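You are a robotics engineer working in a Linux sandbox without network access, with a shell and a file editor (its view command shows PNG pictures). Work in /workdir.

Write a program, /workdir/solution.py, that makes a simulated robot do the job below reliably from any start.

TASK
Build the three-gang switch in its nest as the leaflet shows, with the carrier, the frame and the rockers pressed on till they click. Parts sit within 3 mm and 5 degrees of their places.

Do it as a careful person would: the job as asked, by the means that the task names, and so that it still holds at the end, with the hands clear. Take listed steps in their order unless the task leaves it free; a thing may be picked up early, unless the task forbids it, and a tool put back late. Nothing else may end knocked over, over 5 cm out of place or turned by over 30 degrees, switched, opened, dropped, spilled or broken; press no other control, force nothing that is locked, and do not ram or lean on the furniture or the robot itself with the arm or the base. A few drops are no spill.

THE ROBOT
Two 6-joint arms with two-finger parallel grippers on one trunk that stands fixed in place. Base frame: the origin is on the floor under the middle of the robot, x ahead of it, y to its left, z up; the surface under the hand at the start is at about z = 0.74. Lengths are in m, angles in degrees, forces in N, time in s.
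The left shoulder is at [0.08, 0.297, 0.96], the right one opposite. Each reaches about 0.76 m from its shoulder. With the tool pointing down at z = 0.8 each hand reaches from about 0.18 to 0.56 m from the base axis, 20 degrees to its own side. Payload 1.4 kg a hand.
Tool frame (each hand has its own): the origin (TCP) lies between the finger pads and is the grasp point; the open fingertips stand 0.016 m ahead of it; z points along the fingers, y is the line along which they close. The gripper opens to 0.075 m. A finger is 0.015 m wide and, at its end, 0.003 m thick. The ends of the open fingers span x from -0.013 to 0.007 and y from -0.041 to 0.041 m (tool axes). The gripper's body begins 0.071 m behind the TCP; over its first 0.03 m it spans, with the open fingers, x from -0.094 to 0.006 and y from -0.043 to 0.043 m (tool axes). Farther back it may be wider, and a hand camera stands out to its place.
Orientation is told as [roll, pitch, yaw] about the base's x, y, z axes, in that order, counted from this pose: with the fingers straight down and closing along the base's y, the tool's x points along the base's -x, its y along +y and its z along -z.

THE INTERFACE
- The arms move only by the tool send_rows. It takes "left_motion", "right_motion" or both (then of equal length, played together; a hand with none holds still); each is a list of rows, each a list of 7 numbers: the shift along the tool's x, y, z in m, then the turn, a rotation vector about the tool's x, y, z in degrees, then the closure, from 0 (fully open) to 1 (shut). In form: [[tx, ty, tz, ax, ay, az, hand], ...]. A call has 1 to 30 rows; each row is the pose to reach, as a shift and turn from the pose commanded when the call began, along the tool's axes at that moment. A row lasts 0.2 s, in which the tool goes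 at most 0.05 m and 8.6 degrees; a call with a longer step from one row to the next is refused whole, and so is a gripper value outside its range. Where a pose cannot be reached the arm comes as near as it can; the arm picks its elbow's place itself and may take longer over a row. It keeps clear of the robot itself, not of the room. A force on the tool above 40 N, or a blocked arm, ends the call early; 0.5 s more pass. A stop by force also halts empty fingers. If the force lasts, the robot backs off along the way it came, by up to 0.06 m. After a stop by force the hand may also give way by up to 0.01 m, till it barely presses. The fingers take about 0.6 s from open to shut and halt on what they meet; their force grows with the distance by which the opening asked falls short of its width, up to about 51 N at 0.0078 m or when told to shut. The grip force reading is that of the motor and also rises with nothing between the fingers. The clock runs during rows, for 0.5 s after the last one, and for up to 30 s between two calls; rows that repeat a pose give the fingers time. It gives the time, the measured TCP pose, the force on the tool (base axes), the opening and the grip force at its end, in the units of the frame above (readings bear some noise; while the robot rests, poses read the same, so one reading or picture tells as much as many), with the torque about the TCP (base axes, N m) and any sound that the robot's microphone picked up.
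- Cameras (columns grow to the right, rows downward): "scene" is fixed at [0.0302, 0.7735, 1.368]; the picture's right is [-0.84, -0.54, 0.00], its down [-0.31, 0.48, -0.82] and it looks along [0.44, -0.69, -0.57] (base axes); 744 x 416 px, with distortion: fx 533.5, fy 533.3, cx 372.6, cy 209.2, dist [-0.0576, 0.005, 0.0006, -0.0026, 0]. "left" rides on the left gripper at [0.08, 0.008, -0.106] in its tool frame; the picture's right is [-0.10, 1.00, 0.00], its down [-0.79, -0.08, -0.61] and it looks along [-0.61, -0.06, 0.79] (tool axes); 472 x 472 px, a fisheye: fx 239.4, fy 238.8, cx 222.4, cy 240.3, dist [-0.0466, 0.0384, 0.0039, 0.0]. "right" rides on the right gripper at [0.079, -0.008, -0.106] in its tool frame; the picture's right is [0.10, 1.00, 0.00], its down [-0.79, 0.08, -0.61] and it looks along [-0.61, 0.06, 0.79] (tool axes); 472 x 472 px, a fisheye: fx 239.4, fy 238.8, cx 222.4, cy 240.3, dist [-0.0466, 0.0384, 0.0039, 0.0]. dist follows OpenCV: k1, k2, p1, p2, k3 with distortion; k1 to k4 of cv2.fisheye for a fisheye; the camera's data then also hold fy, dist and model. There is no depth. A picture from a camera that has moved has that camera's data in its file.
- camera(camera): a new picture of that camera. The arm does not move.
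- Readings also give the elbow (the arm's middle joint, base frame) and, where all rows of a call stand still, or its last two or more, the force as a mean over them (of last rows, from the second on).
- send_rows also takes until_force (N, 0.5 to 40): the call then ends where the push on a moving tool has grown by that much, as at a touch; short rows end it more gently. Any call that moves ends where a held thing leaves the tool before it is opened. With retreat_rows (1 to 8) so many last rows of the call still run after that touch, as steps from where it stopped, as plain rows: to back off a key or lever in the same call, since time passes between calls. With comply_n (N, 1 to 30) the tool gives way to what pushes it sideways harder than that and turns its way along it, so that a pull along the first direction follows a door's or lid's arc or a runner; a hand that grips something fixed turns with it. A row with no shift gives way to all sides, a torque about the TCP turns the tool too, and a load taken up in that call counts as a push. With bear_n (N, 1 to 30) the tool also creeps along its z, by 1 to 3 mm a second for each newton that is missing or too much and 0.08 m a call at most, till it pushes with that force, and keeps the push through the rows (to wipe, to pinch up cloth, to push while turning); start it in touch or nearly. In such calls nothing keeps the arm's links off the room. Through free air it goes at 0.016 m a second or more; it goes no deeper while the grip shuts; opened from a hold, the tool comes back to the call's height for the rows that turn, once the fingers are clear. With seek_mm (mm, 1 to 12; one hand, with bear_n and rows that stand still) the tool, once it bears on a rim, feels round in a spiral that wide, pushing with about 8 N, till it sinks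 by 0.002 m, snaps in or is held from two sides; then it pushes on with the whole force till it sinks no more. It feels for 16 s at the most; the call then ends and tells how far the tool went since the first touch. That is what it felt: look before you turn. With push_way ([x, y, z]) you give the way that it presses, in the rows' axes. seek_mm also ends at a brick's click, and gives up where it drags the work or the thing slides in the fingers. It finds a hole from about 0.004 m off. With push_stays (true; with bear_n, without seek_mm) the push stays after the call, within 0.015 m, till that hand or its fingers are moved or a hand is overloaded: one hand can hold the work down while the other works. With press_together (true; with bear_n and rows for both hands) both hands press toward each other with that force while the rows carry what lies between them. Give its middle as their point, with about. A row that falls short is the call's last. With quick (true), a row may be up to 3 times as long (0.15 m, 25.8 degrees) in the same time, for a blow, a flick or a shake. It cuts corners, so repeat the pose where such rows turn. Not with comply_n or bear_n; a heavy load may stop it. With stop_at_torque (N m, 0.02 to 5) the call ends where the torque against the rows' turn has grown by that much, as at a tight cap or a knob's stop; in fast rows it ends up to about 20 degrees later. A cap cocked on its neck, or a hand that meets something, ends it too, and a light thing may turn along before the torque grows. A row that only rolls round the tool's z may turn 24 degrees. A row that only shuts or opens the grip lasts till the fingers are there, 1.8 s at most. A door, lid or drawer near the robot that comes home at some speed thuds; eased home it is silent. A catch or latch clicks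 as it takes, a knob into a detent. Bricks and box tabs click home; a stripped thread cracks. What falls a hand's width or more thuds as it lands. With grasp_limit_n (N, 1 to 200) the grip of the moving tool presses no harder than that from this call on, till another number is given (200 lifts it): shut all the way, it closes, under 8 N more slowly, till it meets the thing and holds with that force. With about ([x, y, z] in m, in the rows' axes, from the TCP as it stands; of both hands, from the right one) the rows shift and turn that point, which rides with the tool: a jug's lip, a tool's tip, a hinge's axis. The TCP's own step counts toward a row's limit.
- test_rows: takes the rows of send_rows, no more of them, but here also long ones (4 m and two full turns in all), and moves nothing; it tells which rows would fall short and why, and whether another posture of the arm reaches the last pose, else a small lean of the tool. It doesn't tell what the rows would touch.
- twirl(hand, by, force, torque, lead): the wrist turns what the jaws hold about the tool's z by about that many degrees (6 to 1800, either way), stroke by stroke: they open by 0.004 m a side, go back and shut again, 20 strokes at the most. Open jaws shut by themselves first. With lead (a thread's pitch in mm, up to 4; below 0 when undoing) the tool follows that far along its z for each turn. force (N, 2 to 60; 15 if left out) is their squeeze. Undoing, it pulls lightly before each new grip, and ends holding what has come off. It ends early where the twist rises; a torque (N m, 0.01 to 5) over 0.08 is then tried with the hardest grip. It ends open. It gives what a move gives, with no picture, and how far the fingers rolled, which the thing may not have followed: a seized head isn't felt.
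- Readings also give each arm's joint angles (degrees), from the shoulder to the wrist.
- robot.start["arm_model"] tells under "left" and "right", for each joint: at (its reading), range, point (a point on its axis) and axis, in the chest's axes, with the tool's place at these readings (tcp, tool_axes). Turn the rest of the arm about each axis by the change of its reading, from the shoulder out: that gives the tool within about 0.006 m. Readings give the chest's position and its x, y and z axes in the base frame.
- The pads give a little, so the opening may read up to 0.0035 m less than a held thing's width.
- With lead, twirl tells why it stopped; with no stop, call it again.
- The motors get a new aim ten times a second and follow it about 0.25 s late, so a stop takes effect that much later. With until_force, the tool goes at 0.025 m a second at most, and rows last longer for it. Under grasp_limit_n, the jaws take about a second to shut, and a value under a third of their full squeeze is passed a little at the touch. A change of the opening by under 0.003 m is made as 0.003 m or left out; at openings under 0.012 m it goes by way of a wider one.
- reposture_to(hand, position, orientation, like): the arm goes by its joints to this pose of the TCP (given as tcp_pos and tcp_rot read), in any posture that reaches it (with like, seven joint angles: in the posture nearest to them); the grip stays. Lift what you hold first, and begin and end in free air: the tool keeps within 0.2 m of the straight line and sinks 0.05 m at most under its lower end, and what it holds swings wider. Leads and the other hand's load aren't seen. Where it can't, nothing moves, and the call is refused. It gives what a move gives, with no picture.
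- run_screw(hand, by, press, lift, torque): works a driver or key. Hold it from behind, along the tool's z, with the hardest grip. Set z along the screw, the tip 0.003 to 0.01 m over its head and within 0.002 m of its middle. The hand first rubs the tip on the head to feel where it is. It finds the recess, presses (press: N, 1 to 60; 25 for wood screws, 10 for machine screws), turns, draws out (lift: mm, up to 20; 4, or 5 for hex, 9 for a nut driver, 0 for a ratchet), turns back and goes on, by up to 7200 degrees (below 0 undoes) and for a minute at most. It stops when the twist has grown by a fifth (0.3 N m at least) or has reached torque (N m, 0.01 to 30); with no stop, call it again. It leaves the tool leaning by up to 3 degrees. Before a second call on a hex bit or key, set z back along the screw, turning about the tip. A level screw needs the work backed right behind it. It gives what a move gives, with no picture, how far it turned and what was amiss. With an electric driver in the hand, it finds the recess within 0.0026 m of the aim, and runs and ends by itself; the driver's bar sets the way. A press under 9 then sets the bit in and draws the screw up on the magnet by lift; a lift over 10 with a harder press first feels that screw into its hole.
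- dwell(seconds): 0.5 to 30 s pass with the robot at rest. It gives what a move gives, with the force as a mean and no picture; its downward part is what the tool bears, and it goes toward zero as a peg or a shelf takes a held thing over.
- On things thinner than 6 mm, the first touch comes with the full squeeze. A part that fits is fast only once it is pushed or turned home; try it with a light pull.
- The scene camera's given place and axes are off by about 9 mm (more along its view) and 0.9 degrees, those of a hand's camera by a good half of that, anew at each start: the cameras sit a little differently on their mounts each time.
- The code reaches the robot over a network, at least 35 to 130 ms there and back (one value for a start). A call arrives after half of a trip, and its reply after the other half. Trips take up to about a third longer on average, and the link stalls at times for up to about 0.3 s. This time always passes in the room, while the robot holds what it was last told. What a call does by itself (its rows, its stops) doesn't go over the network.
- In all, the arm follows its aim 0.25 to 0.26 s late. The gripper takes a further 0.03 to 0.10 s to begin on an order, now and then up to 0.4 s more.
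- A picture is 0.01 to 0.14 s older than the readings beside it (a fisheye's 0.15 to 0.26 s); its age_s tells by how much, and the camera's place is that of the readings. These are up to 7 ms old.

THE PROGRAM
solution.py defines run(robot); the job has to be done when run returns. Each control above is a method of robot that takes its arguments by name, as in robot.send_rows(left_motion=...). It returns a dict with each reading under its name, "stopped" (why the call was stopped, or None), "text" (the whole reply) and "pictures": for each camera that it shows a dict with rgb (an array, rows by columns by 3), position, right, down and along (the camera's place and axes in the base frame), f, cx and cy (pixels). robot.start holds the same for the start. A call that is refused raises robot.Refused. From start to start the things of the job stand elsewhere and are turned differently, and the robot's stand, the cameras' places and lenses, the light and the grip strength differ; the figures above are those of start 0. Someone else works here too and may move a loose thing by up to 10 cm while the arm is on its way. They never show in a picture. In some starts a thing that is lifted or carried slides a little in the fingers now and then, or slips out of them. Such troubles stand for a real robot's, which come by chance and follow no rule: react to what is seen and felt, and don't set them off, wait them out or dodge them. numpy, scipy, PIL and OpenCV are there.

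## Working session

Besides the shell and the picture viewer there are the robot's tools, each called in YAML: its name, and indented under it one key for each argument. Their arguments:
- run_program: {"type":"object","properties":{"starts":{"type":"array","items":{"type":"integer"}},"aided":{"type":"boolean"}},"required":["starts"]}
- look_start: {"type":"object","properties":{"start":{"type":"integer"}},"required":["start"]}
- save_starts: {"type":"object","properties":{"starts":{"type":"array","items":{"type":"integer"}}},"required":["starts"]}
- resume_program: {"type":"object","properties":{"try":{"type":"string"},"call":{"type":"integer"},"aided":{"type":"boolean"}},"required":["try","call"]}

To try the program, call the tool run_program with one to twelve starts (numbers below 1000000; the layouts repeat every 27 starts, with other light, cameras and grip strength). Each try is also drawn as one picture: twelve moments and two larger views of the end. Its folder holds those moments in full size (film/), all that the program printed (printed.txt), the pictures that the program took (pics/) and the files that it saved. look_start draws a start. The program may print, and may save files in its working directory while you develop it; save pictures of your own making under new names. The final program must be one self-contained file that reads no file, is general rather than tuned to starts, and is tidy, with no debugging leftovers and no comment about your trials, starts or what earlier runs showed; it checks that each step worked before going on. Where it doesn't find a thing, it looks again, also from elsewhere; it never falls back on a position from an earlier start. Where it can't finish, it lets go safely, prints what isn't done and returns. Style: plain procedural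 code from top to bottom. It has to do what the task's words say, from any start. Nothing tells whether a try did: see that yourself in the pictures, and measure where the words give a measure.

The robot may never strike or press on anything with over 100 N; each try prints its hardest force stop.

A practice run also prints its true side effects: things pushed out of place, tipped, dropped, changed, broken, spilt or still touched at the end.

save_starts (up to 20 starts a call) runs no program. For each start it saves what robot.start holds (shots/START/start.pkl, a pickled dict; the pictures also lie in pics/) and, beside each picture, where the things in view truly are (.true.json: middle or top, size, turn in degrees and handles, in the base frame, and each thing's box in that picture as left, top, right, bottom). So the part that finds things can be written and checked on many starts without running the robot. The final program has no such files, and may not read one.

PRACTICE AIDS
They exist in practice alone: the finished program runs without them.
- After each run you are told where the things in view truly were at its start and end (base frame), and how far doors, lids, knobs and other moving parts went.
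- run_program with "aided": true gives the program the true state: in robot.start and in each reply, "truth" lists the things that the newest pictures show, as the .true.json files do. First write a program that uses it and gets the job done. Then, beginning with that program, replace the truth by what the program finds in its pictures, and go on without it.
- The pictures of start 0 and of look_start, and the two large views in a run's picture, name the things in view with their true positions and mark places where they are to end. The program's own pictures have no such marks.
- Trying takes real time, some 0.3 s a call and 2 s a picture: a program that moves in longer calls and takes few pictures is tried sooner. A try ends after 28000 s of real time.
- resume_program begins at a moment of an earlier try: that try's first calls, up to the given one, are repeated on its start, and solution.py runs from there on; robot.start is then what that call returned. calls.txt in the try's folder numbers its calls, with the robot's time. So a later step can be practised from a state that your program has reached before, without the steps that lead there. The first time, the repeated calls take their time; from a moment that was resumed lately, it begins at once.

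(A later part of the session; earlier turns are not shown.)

View /workdir/v/all.png

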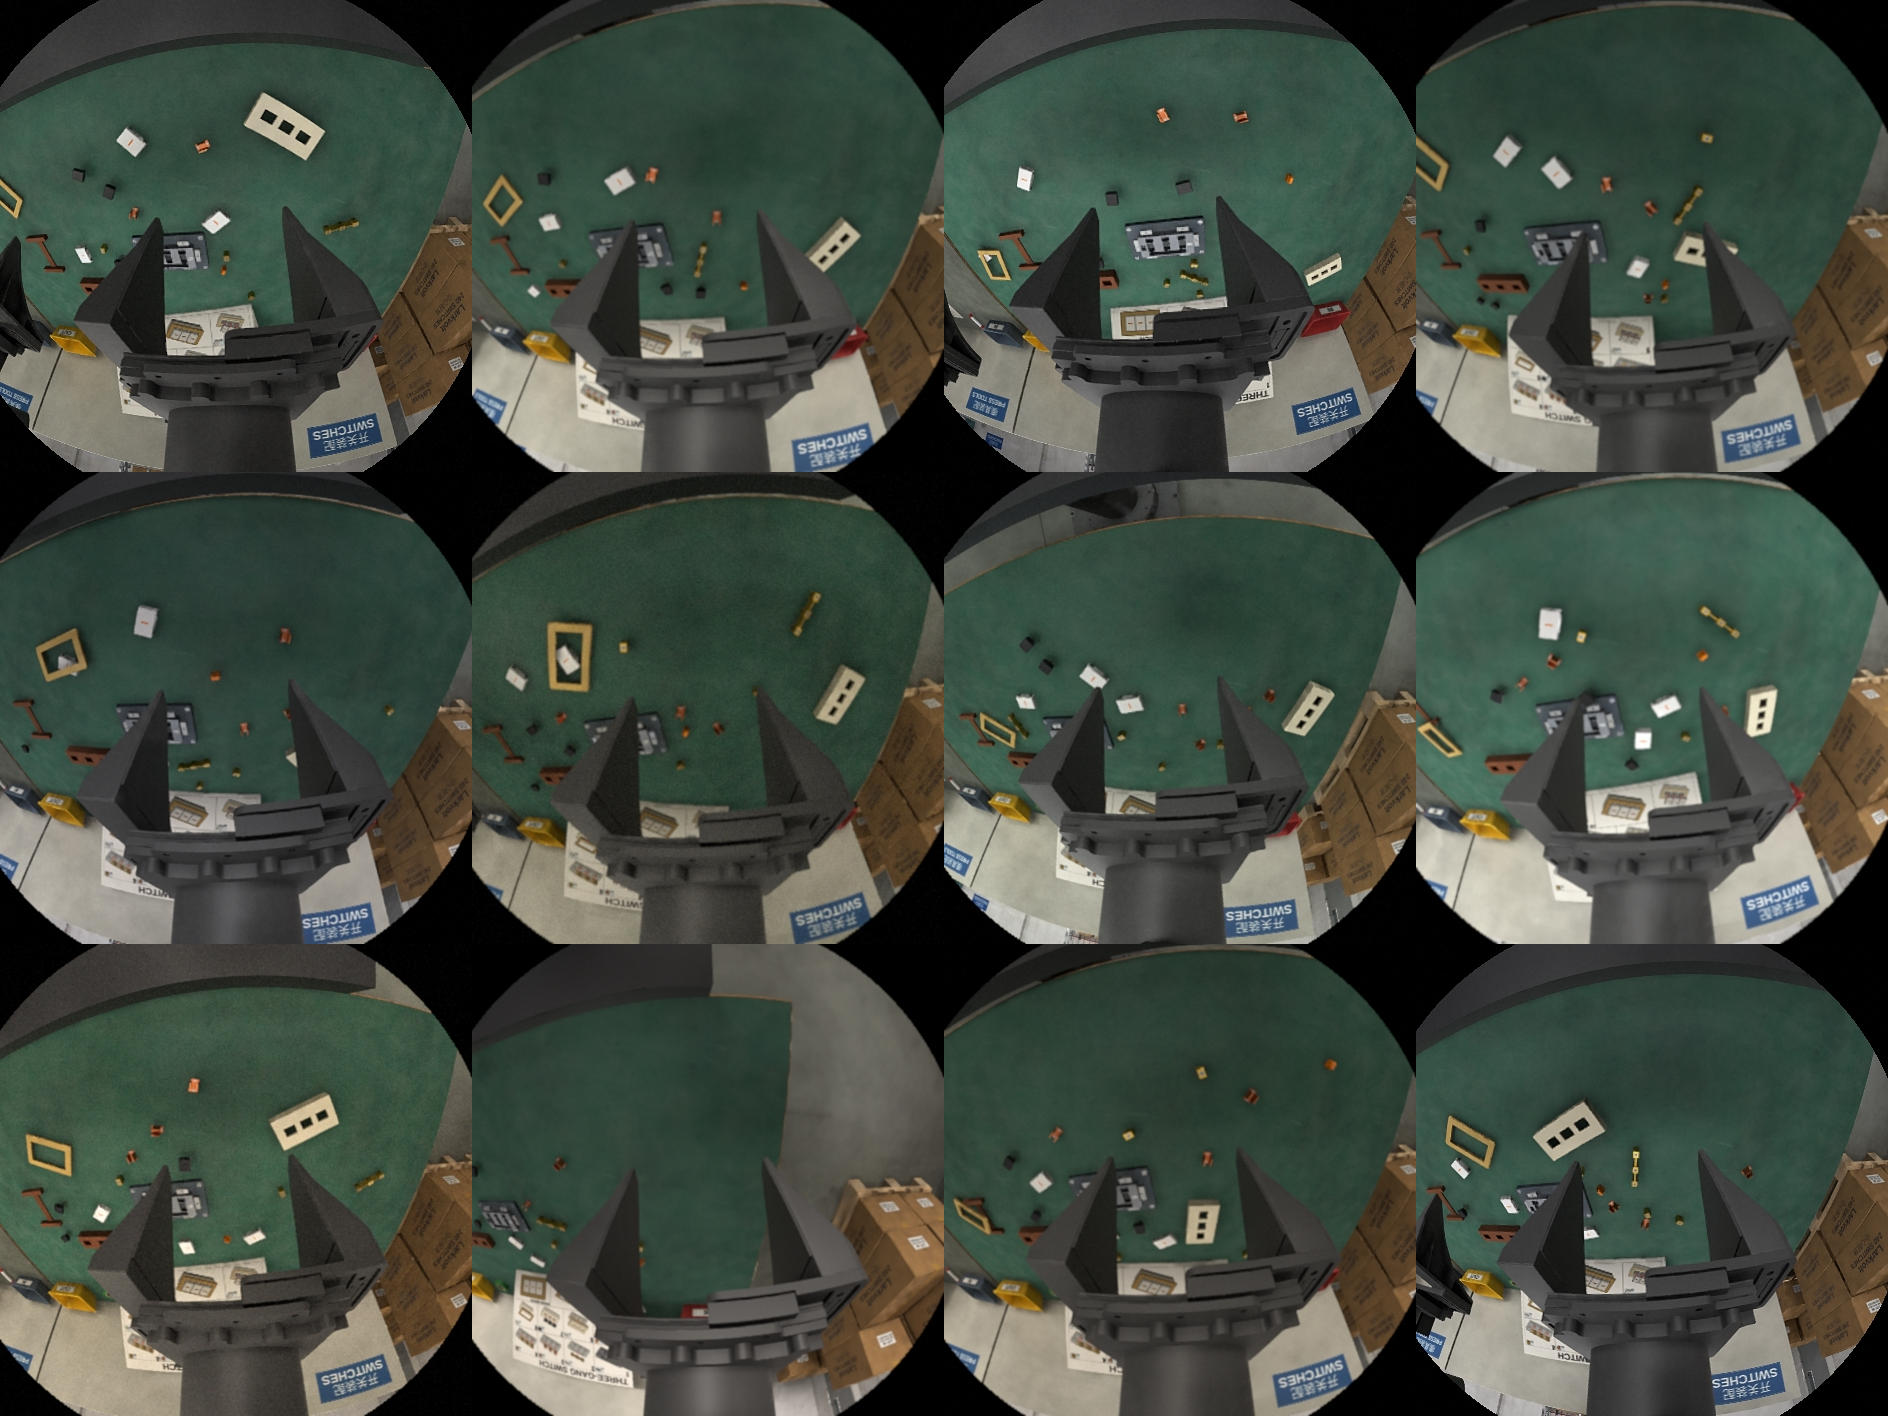

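```bash
cd /workdir; cat > kin.py <<'E'
import numpy as np
from scipy.spatial.transform import Rotation as Rot
DOWN=np.diag([-1.,1.,-1.])
def pose(R,p):
    T=np.eye(4);T[:3,:3]=R;T[:3,3]=p;return T
def rx(a): return Rot.from_euler('x',a,degrees=True).as_matrix()
def ry(a): return Rot.from_euler('y',a,degrees=True).as_matrix()
def rz(a): return Rot.from_euler('z',a,degrees=True).as_matrix()
def tool(p,yaw=0,tilt=0,roll=0):
    return pose(rz(yaw)@ry(-tilt)@rz(roll)@DOWN,p)
def read(r,h):
    return pose(Rot.from_euler('xyz',r[h+'_tcp_rot'],degrees=True).as_matrix()@DOWN,r[h+'_tcp_pos'])
def fk_model(m,q,chest=(0,0,.96)):
    T=np.eye(4)
    for a,p,q0,q1 in zip(m['axis'],m['point'],m['at'],q):
        R=Rot.from_rotvec(np.array(a)*np.radians(q1-q0)).as_matrix()
        T=T@pose(R,np.array(p)-R@p)
    T=T@pose(np.array(m['tool_axes']).T,m['tcp']);T[:3,3]+=chest
    return T
def ik(h,T):
    s=1 if h=='left' else -1
    x,y,z,p=T[:3,0],T[:3,1],T[:3,2],T[:3,3]
    W=p-.0437*x-.1665*z-np.array([.06,.3*s,.96])
    a=np.arctan2(W[1],W[0]); e=np.array([np.cos(a),np.sin(a),0]); n=np.array([-e[1],e[0],0])
    side=np.arcsin(z@n); pit=np.arctan2(z@e,-z[2])
    r=W@e-.02-.074*np.sin(pit); u=W[2]+.074*np.cos(pit)
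    d=np.hypot(r,u)
    c=(d*d-.264**2-.2522**2)/(2*.264*.2522)
    b=np.arccos(np.clip(c,-1,1))
    q1=np.arctan2(r,u)-np.arctan2(.2522*np.sin(b),.264+.2522*np.cos(b))
    q3=b+np.radians(13.76)
    q4=np.pi-pit-q1-q3
    ax=e*np.cos(pit)+np.array([0,0,np.sin(pit)])
    q6=np.arctan2(y@ax,-x@ax)
    return np.degrees([-s*a,q1,0,q3,q4,np.pi/2-s*side,-s*q6*1]),d
if __name__=='__main__':
    import pickle
    d=pickle.load(open('shots/0/start.pkl','rb'))
    rng=np.random.default_rng(0)
    np.set_printoptions(precision=2,suppress=True)
    for h in ('left','right'):
        m=d['arm_model'][h]
        print(m['at'],ik(h,read(d,h)))
        for i in range(4):
            q=np.array(m['at'])+rng.uniform(-30,30,7);q[2]=0
            print(q,ik(h,fk_model(m,q)))
E
python3 kin.py
```

```text
[9.42, 13.19, 0.0, 92.91, 73.78, 89.95, 9.43] (array([ 9.41, 13.15,  0.  , 92.96, 73.78, 90.08,  9.41]), np.float64(0.39782062196528506))
[ 17.64  -0.62   0.    63.9   92.58 114.72  15.83] (array([17.67, -0.66,  0.  , 63.93, 92.6 , 65.27, 15.86]), np.float64(0.46753311616021903))
[ 23.19  15.81   0.   111.86  43.94 111.39 -18.55] (array([ 23.19,  15.76,   0.  , 111.89,  43.97,  68.6 , -18.56]), np.float64(0.3383231730811312))
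[ 23.2   -6.27   0.    95.4   61.76  85.31 -18.87] (array([ 23.18,  -6.31,   0.  ,  95.42,  61.79,  94.69, -18.89]), np.float64(0.3906484713003196))
[-13.12  23.43   0.    99.83  66.8  119.78  38.28] (array([-13.09,  23.4 ,   0.  ,  99.86,  66.83,  60.22,  38.32]), np.float64(0.37730245907059623))
[-22.28, 6.13, 0.0, 101.74, 71.87, 90.62, -22.22] (array([-22.27,   6.08,   0.  , 101.76,  71.9 ,  89.35, -22.17]), np.float64(0.3714292906655197))
[-11.15  15.16   0.    95.08  49.98 103.91 -20.7 ] (array([-11.16,  15.08,   0.  ,  95.16,  49.96,  76.09, -20.7 ]), np.float64(0.3914315952169554))
[-33.67   5.28   0.   127.78  63.34  94.91 -32.91] (array([-33.71,   5.21,   0.  , 127.8 ,  63.38,  85.08, -32.94]), np.float64(0.28117194965189535))
[-16.62  -3.6    0.   125.16  55.5   98.01 -47.18] (array([-16.67,  -3.66,   0.  , 125.17,  55.53,  81.99, -47.22]), np.float64(0.2910015426752429))
[ -2.32  23.36   0.   124.33  45.38  80.79 -43.2 ] (array([ -2.37,  23.3 ,   0.  , 124.37,  45.4 ,  99.2 , -43.25]), np.float64(0.29398141597701666))
```

```bash
cd /workdir; sed -i 's/np.pi\/2-s\*side/np.pi\/2+s*side/' kin.py; sed '/^if __name__/,$d' kin.py > head.py
cat >> head.py <<'E'
import os,sys,time,pickle
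LOG=[]
class S: pass
def init(robot):
    S.robot=robot;S.r=robot.start
    S.cmd={h:read(robot.start,h) for h in('left','right')}
    S.grip={'left':0.,'right':0.}
    S.n=0
def rows_to(h,T,grip=None,step=.04,ang=7,n=None,hold=0):
    D=np.linalg.inv(S.cmd[h])@T
    rv=Rot.from_matrix(D[:3,:3]).as_rotvec(degrees=True)
    n=n or max(1,int(np.ceil(max(np.linalg.norm(D[:3,3])/step,np.linalg.norm(rv)/ang))))
    g=S.grip[h] if grip is None else grip
    return [[*map(float,D[:3,3]*min(1,(i+1)/n)),*map(float,rv*min(1,(i+1)/n)),g] for i in range(n+hold)]
def go(h,T,grip=None,step=.04,ang=7,n=None,hold=1,**kw):
    rows=rows_to(h,T,grip,step,ang,n,hold)
    r=S.robot.send_rows(**{h+'_motion':rows},**kw)
    S.cmd[h]=T.copy();S.grip[h]=rows[-1][6];S.r=r
    M=read(r,h);e=M[:3,3]-T[:3,3]
    er=Rot.from_matrix(M[:3,:3]@T[:3,:3].T).as_rotvec(degrees=True)
    print(h,'t',r['time_s'],'cmd',np.round(T[:3,3],4),'err mm',np.round(e*1000,1),'rot',np.round(er,1),'F',r[h+'_ft_force'],'w',r[h+'_width'],r[h+'_grip_force'],'stop',r['stopped'],'q',r[h+'_joint angles'],list(r['pictures']))
    LOG.append(('go',h,T,{k:v for k,v in r.items() if k!='pictures'}))
    return r
def snap(c,tag=''):
    r=S.robot.camera(camera=c)
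    LOG.append(('pic',c,tag,r))
    return r
def done():
    pickle.dump(LOG,open('log.pkl','wb'))
E
cat head.py > solution.py; cat >> solution.py <<'E'
def run(robot):
    print(os.getcwd(),os.listdir('.'),sys.version,os.cpu_count(),os.path.exists('/workdir/kin.py'))
    print([a for a in dir(robot) if not a.startswith('_')])
    init(robot)
    r=go('left',tool([.42,.1,.90],-20,10));print(r['text']);print(r.keys())
    r=snap('left');print(r['text']);print(r.keys());print(r.get('truth'))
    for p,yaw,tilt in [([.52,.03,.84],-30,25),([.56,.03,.80],-30,35),([.52,.03,.79],0,25),([.56,.03,.79],0,40),([.52,-.01,.79],-60,30),([.50,.03,.79],-30,10)]:
        go('left',tool(p,yaw,tilt));snap('left')
    go('left',tool([.40,.1,.90],-20,0))
    go('left',tool([.40,.05,.90],0,0))
    go('right',tool([.40,-.22,.95],0,0))
    go('right',tool([.40,-.16,.90],70,30));snap('right');snap('scene')
    go('left',tool([.40,.05,.90],0,0),grip=1,hold=4);snap('right');snap('left')
    go('left',tool([.40,.05,.90],-60,0),grip=.7,hold=4);snap('right');snap('left')
    go('left',tool([.40,.05,.90],60,0),grip=.7,hold=4);snap('right');snap('scene')
    done()
E
```

```text
(no output)
```

run_program:
  starts: [0]
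  aided: true

```text
start 0: the program ran to its end; ended at 34 s after 29 calls; force stops 0; side effects: none; picture: runs/004_start0/film.png
truly, at the start (base frame, m): common bar middle [0.653, 0.076, 0.749], turned 15.0 degrees; neon lamp block middle [0.644, 0.028, 0.749], turned 40.0 degrees; screw terminal middle [0.6, 0.144, 0.749], turned -125.0 degrees; seesaw contact middle [0.326, 0.359, 0.749], turned -108.0 degrees; plunger toggle middle [0.542, -0.225, 0.753], turned -173.0 degrees; screw terminal middle [0.53, 0.501, 0.749], turned -2.0 degrees; seesaw contact middle [0.453, 0.32, 0.749], turned 1.0 degrees; plunger toggle middle [0.378, -0.369, 0.753], turned 17.0 degrees; screw terminal middle [0.635, 0.348, 0.749], turned -46.0 degrees; seesaw contact middle [0.545, 0.161, 0.749], turned 6.0 degrees; toggle carrier middle [0.367, 0.029, 0.749], turned -115.0 degrees; gold frame middle [0.41, -0.134, 0.744], turned 74.0 degrees; white rocker middle [0.677, -0.05, 0.746], turned -100.0 degrees; white rocker middle [0.612, -0.038, 0.746], turned -159.0 degrees; white rocker middle [0.36, -0.086, 0.746], turned 22.0 degrees; frame rest middle [0.508, -0.32, 0.747], turned -90.0 degrees
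truly, at the end (base frame, m): common bar middle [0.653, 0.076, 0.749], turned 15.0 degrees; neon lamp block middle [0.644, 0.028, 0.749], turned 40.0 degrees; screw terminal middle [0.6, 0.144, 0.749], turned -125.0 degrees; seesaw contact middle [0.326, 0.359, 0.749], turned -108.0 degrees; plunger toggle middle [0.542, -0.225, 0.753], turned -173.0 degrees; screw terminal middle [0.53, 0.501, 0.749], turned -2.0 degrees; seesaw contact middle [0.453, 0.32, 0.749], turned 1.0 degrees; plunger toggle middle [0.378, -0.369, 0.753], turned 17.0 degrees; screw terminal middle [0.635, 0.348, 0.749], turned -46.0 degrees; seesaw contact middle [0.545, 0.161, 0.749], turned 6.0 degrees; plunger toggle middle [0.685, -0.1, 0.753], turned 121.0 degrees; toggle carrier middle [0.367, 0.029, 0.749], turned -115.0 degrees; gold frame middle [0.41, -0.134, 0.744], turned 74.0 degrees; white rocker middle [0.677, -0.05, 0.746], turned -100.0 degrees; white rocker middle [0.612, -0.038, 0.746], turned -159.0 degrees; white rocker middle [0.36, -0.086, 0.746], turned 22.0 degrees
yaw': -100.0, 'tilt': 0, 'foot_top_z': [0.74, 0.752]}, {'name': 'white rocker', 'centre': [0.612, -0.038, 0.746], 'size': [0.029, 0.044, 0.012], 'yaw': -159.0, 'tilt': 0, 'foot_top_z': [0.74, 0.752]}, {'name': 'white rocker', 'centre': [0.36, -0.086, 0.746], 'size': [0.029, 0.044, 0.012], 'yaw': 22.0, 'tilt': 0, 'foot_top_z': [0.74, 0.752]}]
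left t 3.6 cmd [0.52 0.03 0.84] err mm [-0.5  4.   3.7] rot [ 0.4 -0.   0.7] F [-2.6, 2.1, -0.3] w 0.075 0.1 stop None q [30.2, 50.1, 0.0, 64.8, 40.3, 90.7, 0.7] []
left t 5.0 cmd [0.56 0.03 0.8 ] err mm [ 0.8 -2.9  8.1] rot [-0.2 -0.6  0.4] F [0.2, -0.3, 1.2] w 0.075 0.2 stop None q [28.5, 52.9, 0.0, 71.8, 19.7, 89.5, -1.0] []
left t 7.0 cmd [0.52 0.03 0.79] err mm [1.7 2.  5. ] rot [-0.5 -0.3 -0.1] F [-3.0, 3.2, 1.3] w 0.075 0.0 stop None q [31.8, 55.7, 0.0, 65.7, 36.6, 102.6, 29.3] []
left t 8.6 cmd [0.56 0.03 0.79] err mm [-3.6 -1.9  1.2] rot [-0.1  0.6 -0.6] F [0.7, -0.2, 0.5] w 0.075 0.0 stop None q [32.5, 53.9, 0.0, 75.0, 16.2, 109.6, 25.8] []
left t 11.3 cmd [ 0.52 -0.01  0.79] err mm [0.6 0.7 2.8] rot [-0.1 -0.6  0.7] F [-3.4, 1.4, 0.3] w 0.075 0.0 stop None q [31.8, 56.5, 0.0, 66.2, 29.7, 76.8, -24.5] []
left t 13.6 cmd [0.5  0.03 0.79] err mm [ 0.8 -3.   4.6] rot [-0.6 -0.6 -0.4] F [-4.1, 2.1, -0.1] w 0.075 0.1 stop None q [31.7, 68.4, 0.0, 39.6, 61.3, 90.0, 1.2] []
left t 15.6 cmd [0.4 0.1 0.9] err mm [-0.9  0.6 -4.3] rot [ 0.1  0.1 -0.5] F [0.0, 0.6, 0.2] w 0.075 0.1 stop None q [29.5, 39.2, 0.0, 71.1, 69.9, 90.0, 9.0] []
left t 17.0 cmd [0.4  0.05 0.9 ] err mm [0.2 2.3 2.5] rot [-0.2 -0.3 -0. ] F [-3.5, 1.8, -1.1] w 0.075 0.1 stop None q [32.8, 44.0, 0.0, 61.3, 74.4, 90.0, 32.8] []
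right t 19.1 cmd [ 0.4  -0.22  0.95] err mm [-0.5 -3.3  3. ] rot [ 0.1 -0.4  0.1] F [-3.1, -1.4, -2.7] w 0.075 0.0 stop None q [11.4, 26.4, 0.0, 78.0, 75.2, 90.0, 11.3] []
right t 22.1 cmd [ 0.4  -0.16  0.9 ] err mm [ 0.7 -1.1 -3.5] rot [-0.4  0.7 -0.3] F [-0.1, 0.1, -0.9] w 0.075 0.0 stop None q [16.6, 13.1, 0.0, 110.1, 38.4, 66.6, -49.0] []
left t 24.5 cmd [0.4  0.05 0.9 ] err mm [0.4 1.8 2.6] rot [-0.2 -0.4 -0.1] F [-1.3, 1.1, -1.2] w 0.0 34.9 stop None q [32.8, 44.0, 0.0, 61.2, 74.3, 90.0, 32.8] []
left t 28.1 cmd [0.4  0.05 0.9 ] err mm [ 0.8  0.4 -1.2] rot [0.1 0.2 0.4] F [1.9, -0.5, -0.3] w 0.022 0.0 stop None q [38.4, 46.7, 0.0, 57.6, 76.0, 90.0, -21.2] []
left t 33.4 cmd [0.4  0.05 0.9 ] err mm [-1.6 -1.8 -4.2] rot [ 0.5  0.6 -0.7] F [2.6, -2.5, 0.0] w 0.022 0.1 stop None q [30.7, 35.6, 0.0, 76.9, 68.3, 90.1, 90.0] []
```

```bash
cd /workdir; ls -R runs/004_start0 | head -70; cut -c1-400 runs/004_start0/printed.txt | head -70; head -5 runs/004_start0/calls.txt | cut -c1-300
```

```text
runs/004_start0:
calls.txt
film
film.png
log.pkl
pics
printed.txt
solution.py

runs/004_start0/film:
00_0s.png
01_5s.png
02_11s.png
03_11s.png
04_17s.png
05_22s.png
06_22s.png
07_28s.png
08_33s.png
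09_33s.png
10_34s.png
11_34s.png

runs/004_start0/pics:
000_left.json
000_left.png
000_right.json
000_right.png
000_scene.json
000_scene.png
002_left.json
002_left.png
004_left.json
004_left.png
007_left.json
007_left.png
009_left.json
009_left.png
011_left.json
011_left.png
014_left.json
014_left.png
016_left.json
016_left.png
023_right.json
023_right.png
024_scene.json
024_scene.png
026_right.json
026_right.png
027_left.json
027_left.png
030_right.json
030_right.png
031_left.json
031_left.png
034_right.json
034_right.png
035_scene.json
035_scene.png
/workdir/runs/004_start0 ['.link', 'solution.py', 'printed.txt', 'pics'] 3.13.15 (main, Aug  5 2026, 12:25:43) [GCC 15.3.0] 2 True
['Refused', 'start']
left t 1.8 cmd [0.42 0.1  0.9 ] err mm [-3.1  3.6  3.3] rot [-0.2  0.2  0.6] F [-2.5, 1.5, 0.1] w 0.075 0.2 stop None q [28.4, 31.9, 0.0, 80.2, 58.1, 91.3, 8.8] []
time_s: 1.8
left_tcp_pos: [0.4169, 0.1036, 0.9033]
left_tcp_rot: [-0.2, -9.9, -19.4]
left_ft_force: [-2.5, 1.5, 0.1]
left_torque: [-0.02, 0.04, 0.05]
left_width: 0.075
left_grip_force: 0.2
left_joint angles: [28.4, 31.9, 0.0, 80.2, 58.1, 91.3, 8.8]
left_elbow: [0.1999, 0.224, 1.1841]
right_tcp_pos: [0.2939, -0.4156, 0.9641]
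right_tcp_rot: [-0.7, 0.0, -0.1]
right_ft_force: [0.3, 0.0, -0.8]
right_torque: [-0.02, 0.0, 0.0]
right_width: 0.075
right_grip_force: 0.1
right_joint angles: [-22.3, 6.1, 0.0, 101.7, 71.9, 90.6, -22.2]
right_elbow: [0.1051, -0.3181, 1.2219]
left joints allow a turn about the tool's z of: [130.0, -110.0]
chest position: [-0.0002, -0.0001, 0.9597]
chest axes: [[1.0, 0.0, 0.0], [0.0, 1.0, 0.0], [0.0, 0.0, 1.0]]
dict_keys(['stopped', 'text', 'time_s', 'left_tcp_pos', 'left_tcp_rot', 'left_ft_force', 'left_torque', 'left_width', 'left_grip_force', 'left_joint angles', 'left_elbow', 'right_tcp_pos', 'right_tcp_rot', 'right_ft_force', 'right_torque', 'right_width', 'right_grip_force', 'right_joint angles', 'right_elbow', "left joints allow a turn about the tool's z of", 'chest position', 'chest axes', 'truth
taken
dict_keys(['stopped', 'text', 'taken', 'truth', 'pictures'])
[{'name': 'common bar', 'centre': [0.653, 0.076, 0.749], 'size': [0.072, 0.009, 0.018], 'yaw': 15.0, 'tilt': 0, 'foot_top_z': [0.74, 0.758]}, {'name': 'neon lamp block', 'centre': [0.644, 0.028, 0.749], 'size': [0.008, 0.014, 0.018], 'yaw': 40.0, 'tilt': 0, 'foot_top_z': [0.74, 0.758]}, {'name': 'screw terminal', 'centre': [0.6, 0.144, 0.749], 'size': [0.014, 0.01, 0.018], 'yaw': -125.0, 'tilt': 0
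left t 3.6 cmd [0.52 0.03 0.84] err mm [-0.5  4.   3.7] rot [ 0.4 -0.   0.7] F [-2.6, 2.1, -0.3] w 0.075 0.1 stop None q [30.2, 50.1, 0.0, 64.8, 40.3, 90.7, 0.7] []
left t 5.0 cmd [0.56 0.03 0.8 ] err mm [ 0.8 -2.9  8.1] rot [-0.2 -0.6  0.4] F [0.2, -0.3, 1.2] w 0.075 0.2 stop None q [28.5, 52.9, 0.0, 71.8, 19.7, 89.5, -1.0] []
left t 7.0 cmd [0.52 0.03 0.79] err mm [1.7 2.  5. ] rot [-0.5 -0.3 -0.1] F [-3.0, 3.2, 1.3] w 0.075 0.0 stop None q [31.8, 55.7, 0.0, 65.7, 36.6, 102.6, 29.3] []
left t 8.6 cmd [0.56 0.03 0.79] err mm [-3.6 -1.9  1.2] rot [-0.1  0.6 -0.6] F [0.7, -0.2, 0.5] w 0.075 0.0 stop None q [32.5, 53.9, 0.0, 75.0, 16.2, 109.6, 25.8] []
left t 11.3 cmd [ 0.52 -0.01  0.79] err mm [0.6 0.7 2.8] rot [-0.1 -0.6  0.7] F [-3.4, 1.4, 0.3] w 0.075 0.0 stop None q [31.8, 56.5, 0.0, 66.2, 29.7, 76.8, -24.5] []
left t 13.6 cmd [0.5  0.03 0.79] err mm [ 0.8 -3.   4.6] rot [-0.6 -0.6 -0.4] F [-4.1, 2.1, -0.1] w 0.075 0.1 stop None q [31.7, 68.4, 0.0, 39.6, 61.3, 90.0, 1.2] []
left t 15.6 cmd [0.4 0.1 0.9] err mm [-0.9  0.6 -4.3] rot [ 0.1  0.1 -0.5] F [0.0, 0.6, 0.2] w 0.075 0.1 stop None q [29.5, 39.2, 0.0, 71.1, 69.9, 90.0, 9.0] []
left t 17.0 cmd [0.4  0.05 0.9 ] err mm [0.2 2.3 2.5] rot [-0.2 -0.3 -0. ] F [-3.5, 1.8, -1.1] w 0.075 0.1 stop None q [32.8, 44.0, 0.0, 61.3, 74.4, 90.0, 32.8] []
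right t 19.1 cmd [ 0.4  -0.22  0.95] err mm [-0.5 -3.3  3. ] rot [ 0.1 -0.4  0.1] F [-3.1, -1.4, -2.7] w 0.075 0.0 stop None q [11.4, 26.4, 0.0, 78.0, 75.2, 90.0, 11.3] []
right t 22.1 cmd [ 0.4  -0.16  0.9 ] err mm [ 0.7 -1.1 -3.5] rot [-0.4  0.7 -0.3] F [-0.1, 0.1, -0.9] w 0.075 0.0 stop None q [16.6, 13.1, 0.0, 110.1, 38.4, 66.6, -49.0] []
left t 24.5 cmd [0.4  0.05 0.9 ] err mm [0.4 1.8 2.6] rot [-0.2 -0.4 -0.1] F [-1.3, 1.1, -1.2] w 0.0 34.9 stop None q [32.8, 44.0, 0.0, 61.2, 74.3, 90.0, 32.8] []
left t 28.1 cmd [0.4  0.05 0.9 ] err mm [ 0.8  0.4 -1.2] rot [0.1 0.2 0.4] F [1.9, -0.5, -0.3] w 0.022 0.0 stop None q [38.4, 46.7, 0.0, 57.6, 76.0, 90.0, -21.2] []
left t 33.4 cmd [0.4  0.05 0.9 ] err mm [-1.6 -1.8 -4.2] rot [ 0.5  0.6 -0.7] F [2.6, -2.5, 0.0] w 0.022 0.1 stop None q [30.7, 35.6, 0.0, 76.9, 68.3, 90.1, 90.0] []
1 1.8 s send_rows
2 1.9 s camera
3 3.6 s send_rows
4 3.8 s camera
5 5.0 s send_rows
```

View /workdir/runs/004_start0/film.png

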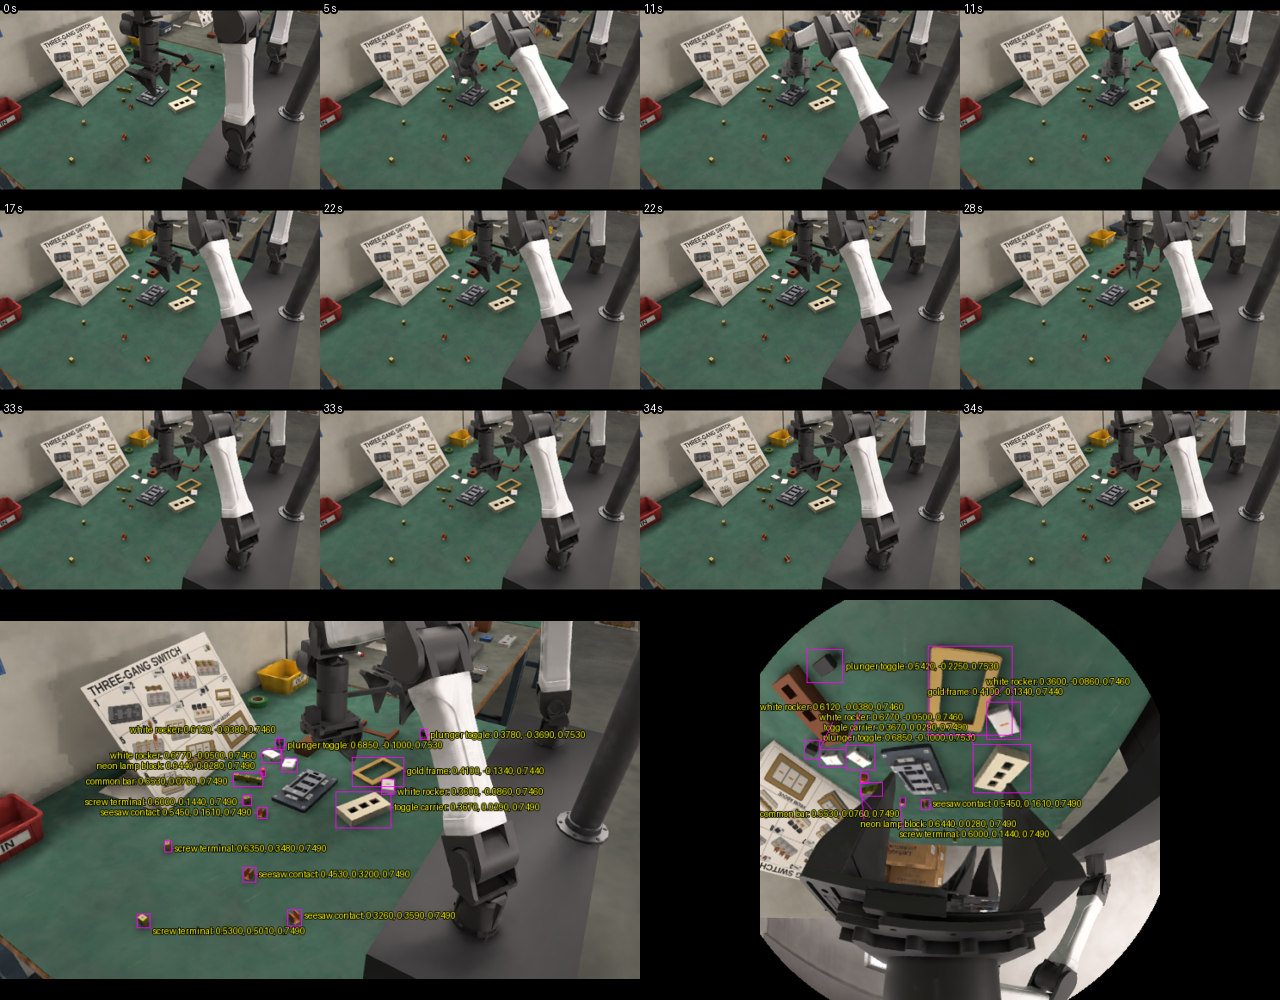

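```bash
cd /workdir; cat > mont.py <<'E'
import sys,cv2,numpy as np
def mont(ims,cols,out='/workdir/v/a.png',labels=None):
    h=max(i.shape[0] for i in ims);w=max(i.shape[1] for i in ims)
    rows=(len(ims)+cols-1)//cols
    M=np.zeros((rows*h,cols*w,3),np.uint8)
    for k,i in enumerate(ims):
        M[k//cols*h:k//cols*h+i.shape[0],k%cols*w:k%cols*w+i.shape[1]]=i
        if labels: cv2.putText(M,str(labels[k]),(k%cols*w+4,k//cols*h+16),0,.5,(0,255,255),1,cv2.LINE_AA)
    cv2.imwrite(out,M)
if __name__=='__main__':
    # cols scale x0,y0,x1,y1 files
    cols=int(sys.argv[1]);sc=float(sys.argv[2]);x0,y0,x1,y1=map(int,sys.argv[3].split(','))
    fs=sys.argv[4:]
    mont([cv2.resize(cv2.imread(f)[y0:y1,x0:x1],None,fx=sc,fy=sc,interpolation=cv2.INTER_CUBIC if sc>=1 else cv2.INTER_AREA) for f in fs],cols,labels=[f.split('/')[-1][:-4] for f in fs])
E
python3 mont.py 3 2 80,50,380,350 runs/004_start0/pics/0{04,07,09,11,14,16}_left.png
```

```text
(no output)
```

View /workdir/v/a.png

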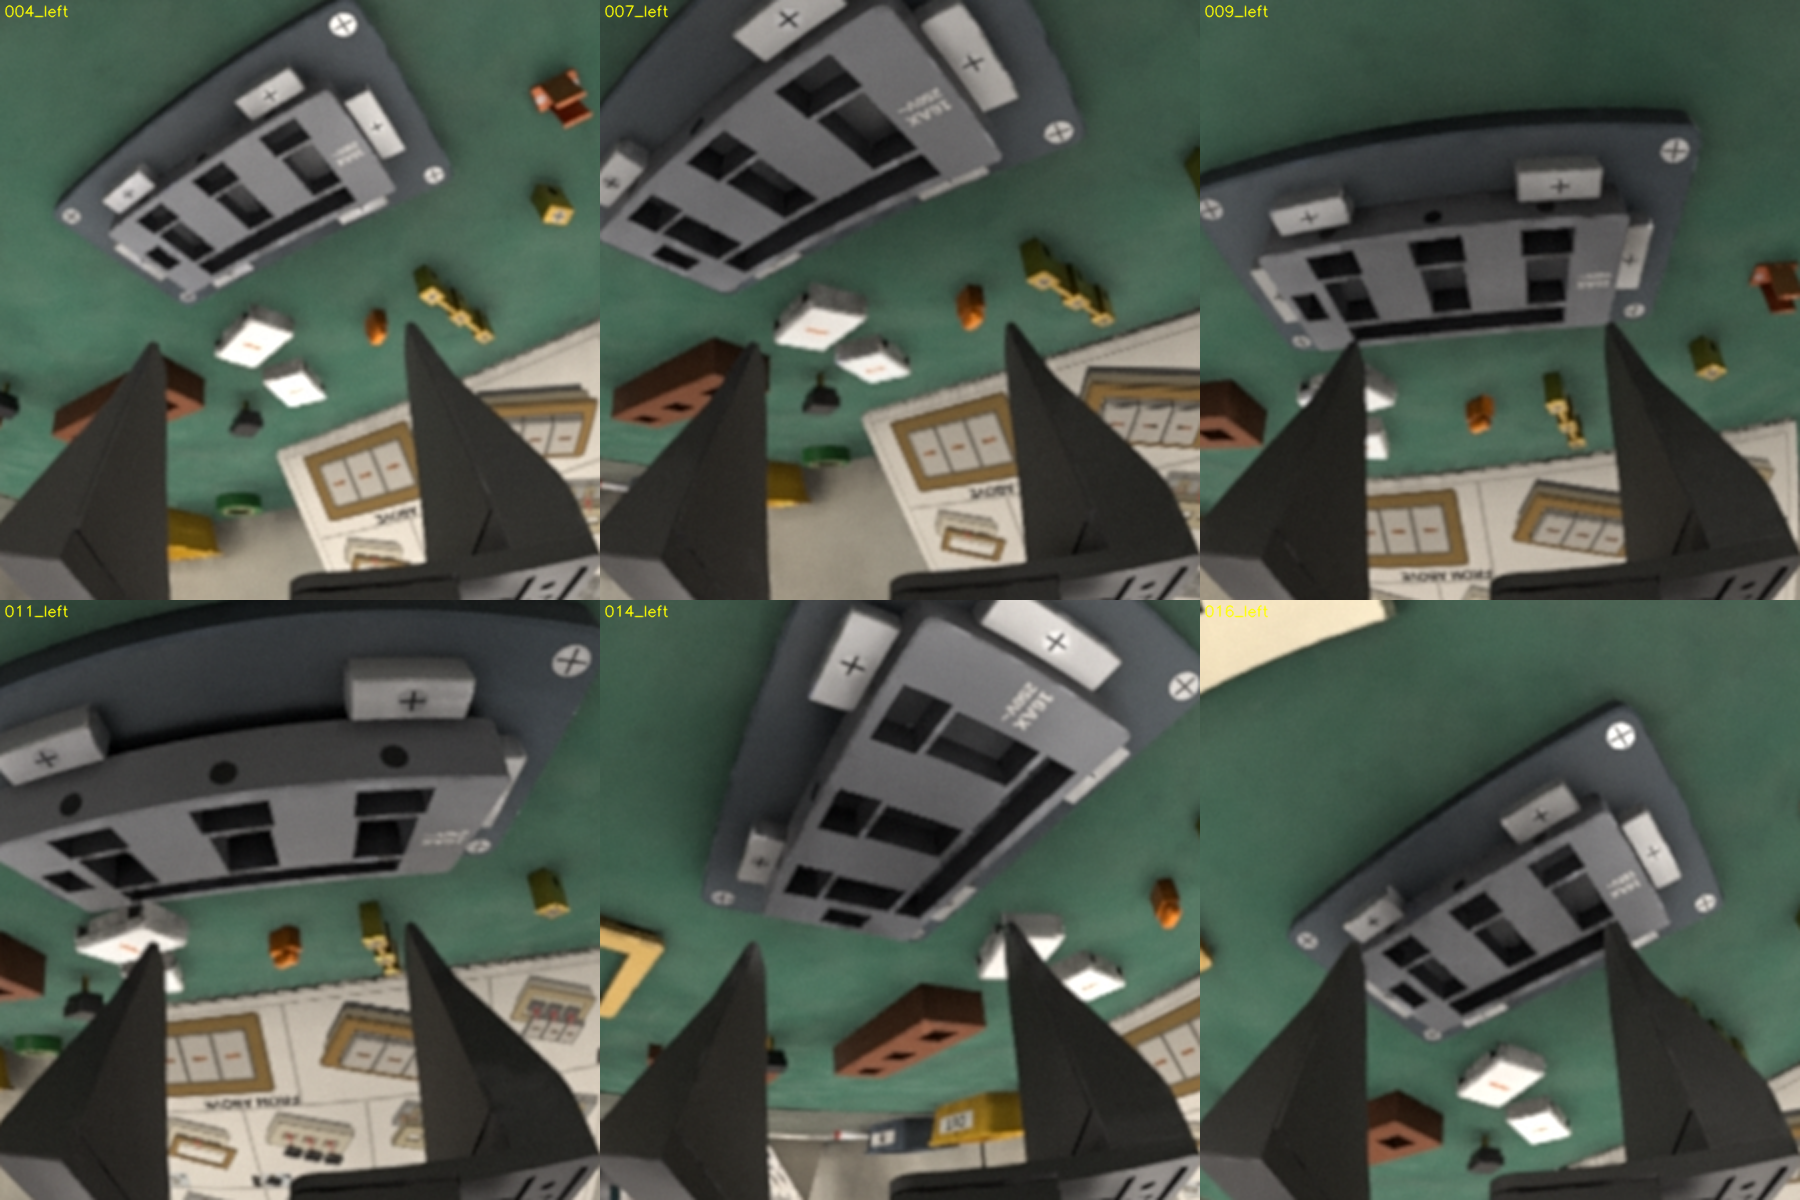

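```bash
cd /workdir; python3 - <<'E'
from mont import *
R='runs/004_start0/pics/'
ims=[cv2.resize(cv2.imread(R+'024_scene.png')[0:220,230:530],None,fx=3,fy=3,interpolation=cv2.INTER_CUBIC),cv2.resize(cv2.imread(R+'035_scene.png')[0:220,230:530],None,fx=3,fy=3,interpolation=cv2.INTER_CUBIC),
cv2.resize(cv2.imread('shots/2/pics/000_scene.png')[0:220,200:500],None,fx=3,fy=3,interpolation=cv2.INTER_CUBIC),
cv2.resize(cv2.imread(R+'027_left.png')[130:350,80:380],None,fx=3,fy=3,interpolation=cv2.INTER_CUBIC)]
ims=[(255*(i/255.)**.6).astype(np.uint8) for i in ims]
mont(ims,2)
E
```

```text
(no output)
```

View /workdir/v/a.png

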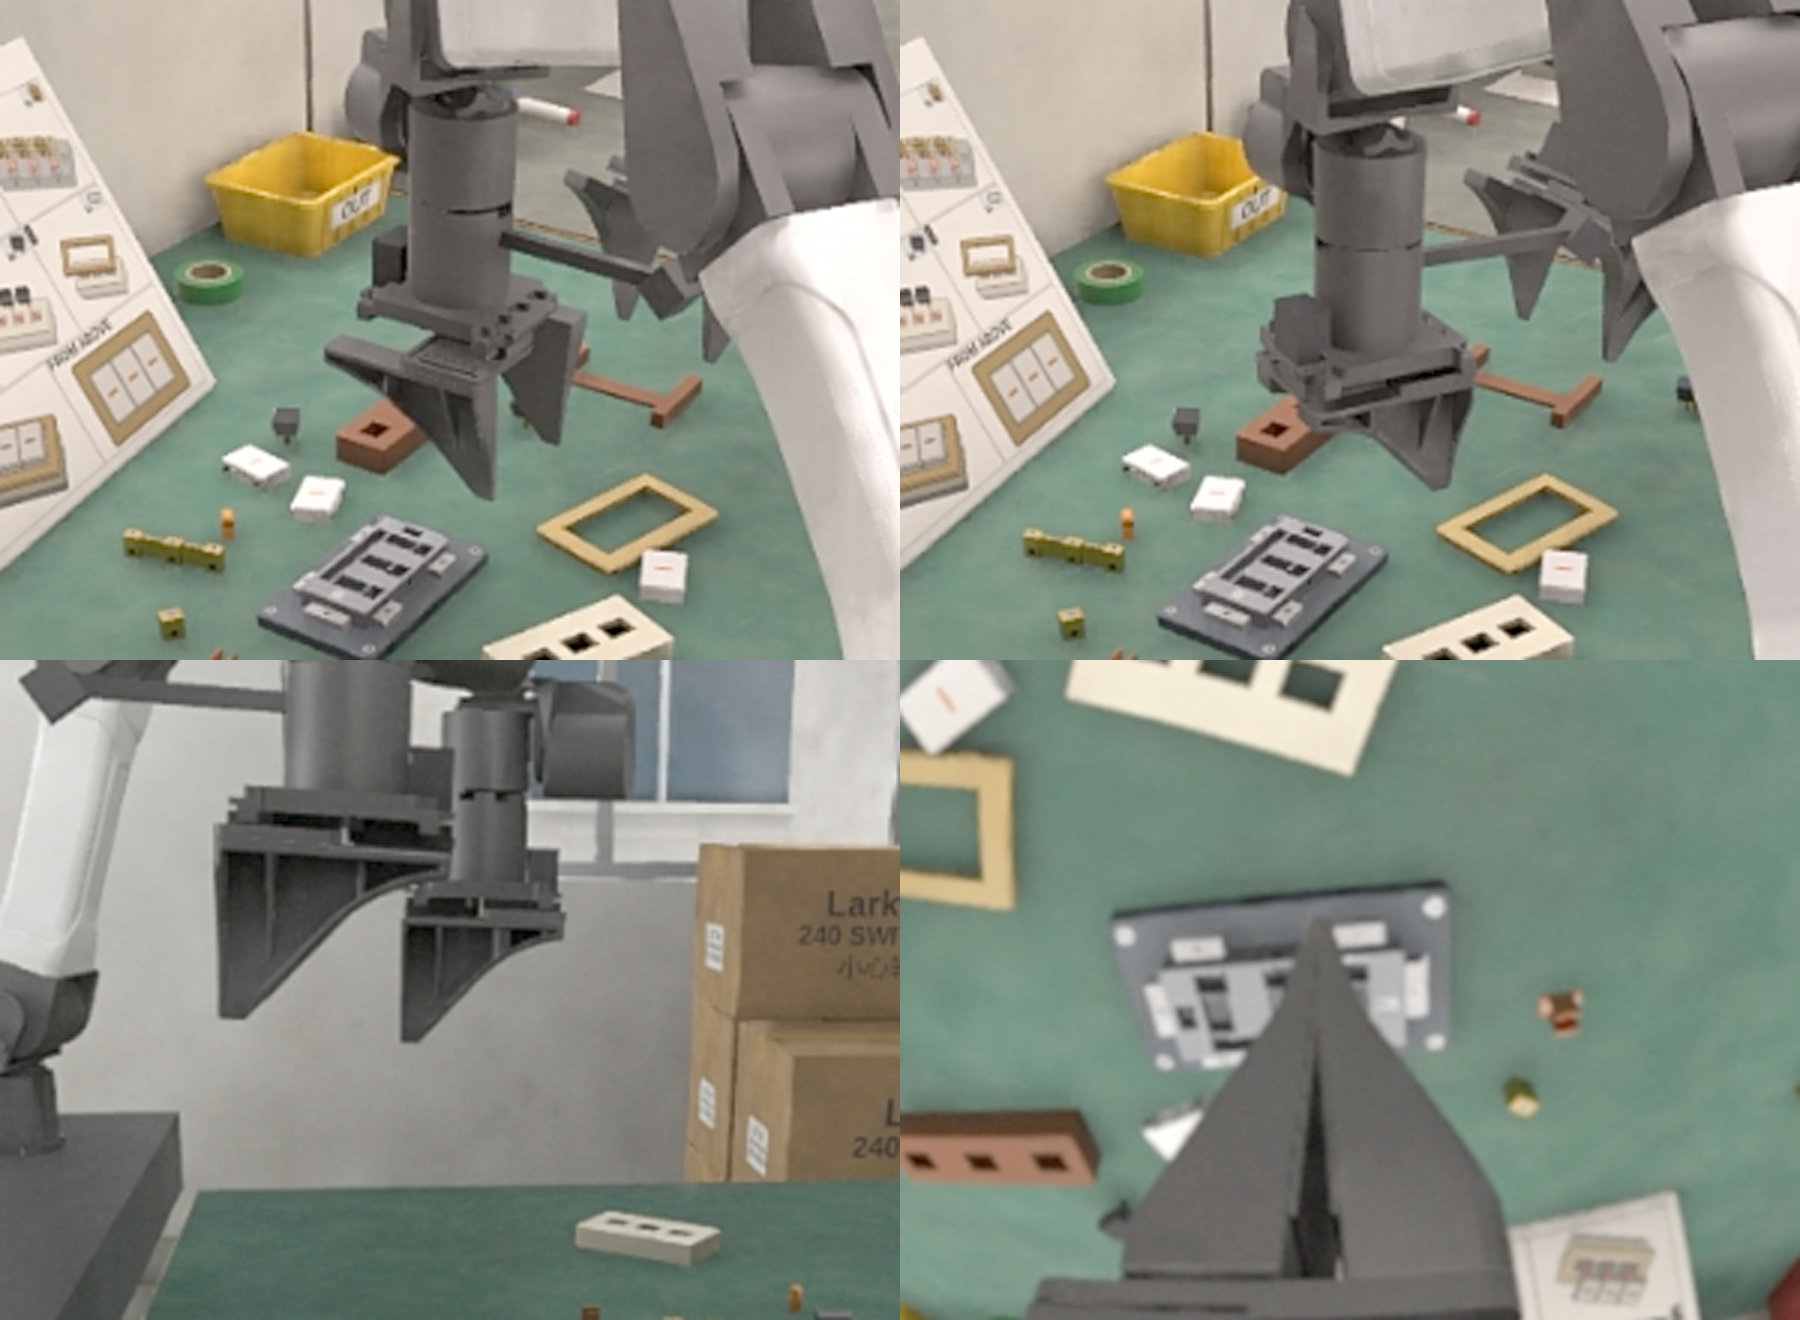

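```bash
cd /workdir; sed -i "s/^    print(h,'t'/    if S.verbose: print(h,'t'/; s/^class S: pass/class S: verbose=False/" head.py
cat > solution.py <<'E'
import sys;sys.path.insert(0,'/workdir')
from head import *
def okpose(h,T):
    q,d=ik(h,T)
    return d<.505 and abs(q[4])<85 and abs(q[6])<112 and 8<q[5]<172 and q[3]<170
def run(robot):
    init(robot)
    rng=np.random.default_rng(1)
    h='left'
    T0=tool([.50,.05,.83],-10,20)
    go(h,T0)
    for ax in range(3):
        for k in [1,2,3,4,5,6,7,8,9,10,9,8,7,6,5,4,3,2,1,0,-1,-2,-3,-4,-5,-6,-4,-2,0]:
            T=T0.copy();T[ax,3]+=k*.001
            go(h,T,hold=0)
    r=robot.dwell(seconds=3);LOG.append(('dwell',h,T0,{k:v for k,v in r.items() if k!='pictures'}))
    for h,s in(('left',1),('right',-1)):
        n=0
        while n<24:
            T=tool([rng.uniform(.42,.56),rng.uniform(-.04,.09),rng.uniform(.80,.90)],rng.uniform(-80,50)*s,rng.uniform(-10,35))
            T[:3,:3]=rx(rng.uniform(-12,12))@T[:3,:3]
            if not okpose(h,T): continue
            c=T[:3,3]+T[:3,:3]@[.08,0,-.106];a=T[:3,:3]@[-.5,0,.866]
            v=np.array([.518,.03,.76])-c
            dn=T[:3,:3]@[-.79,0,-.61]
            if v@dn/np.linalg.norm(v)>-.2 or v@a/np.linalg.norm(v)<.75: continue
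            go(h,T,hold=2);snap(h,'nest');n+=1
        go(h,tool([.33,.3*s,.95],0,0))
    done()
E
```

```text
(no output)
```

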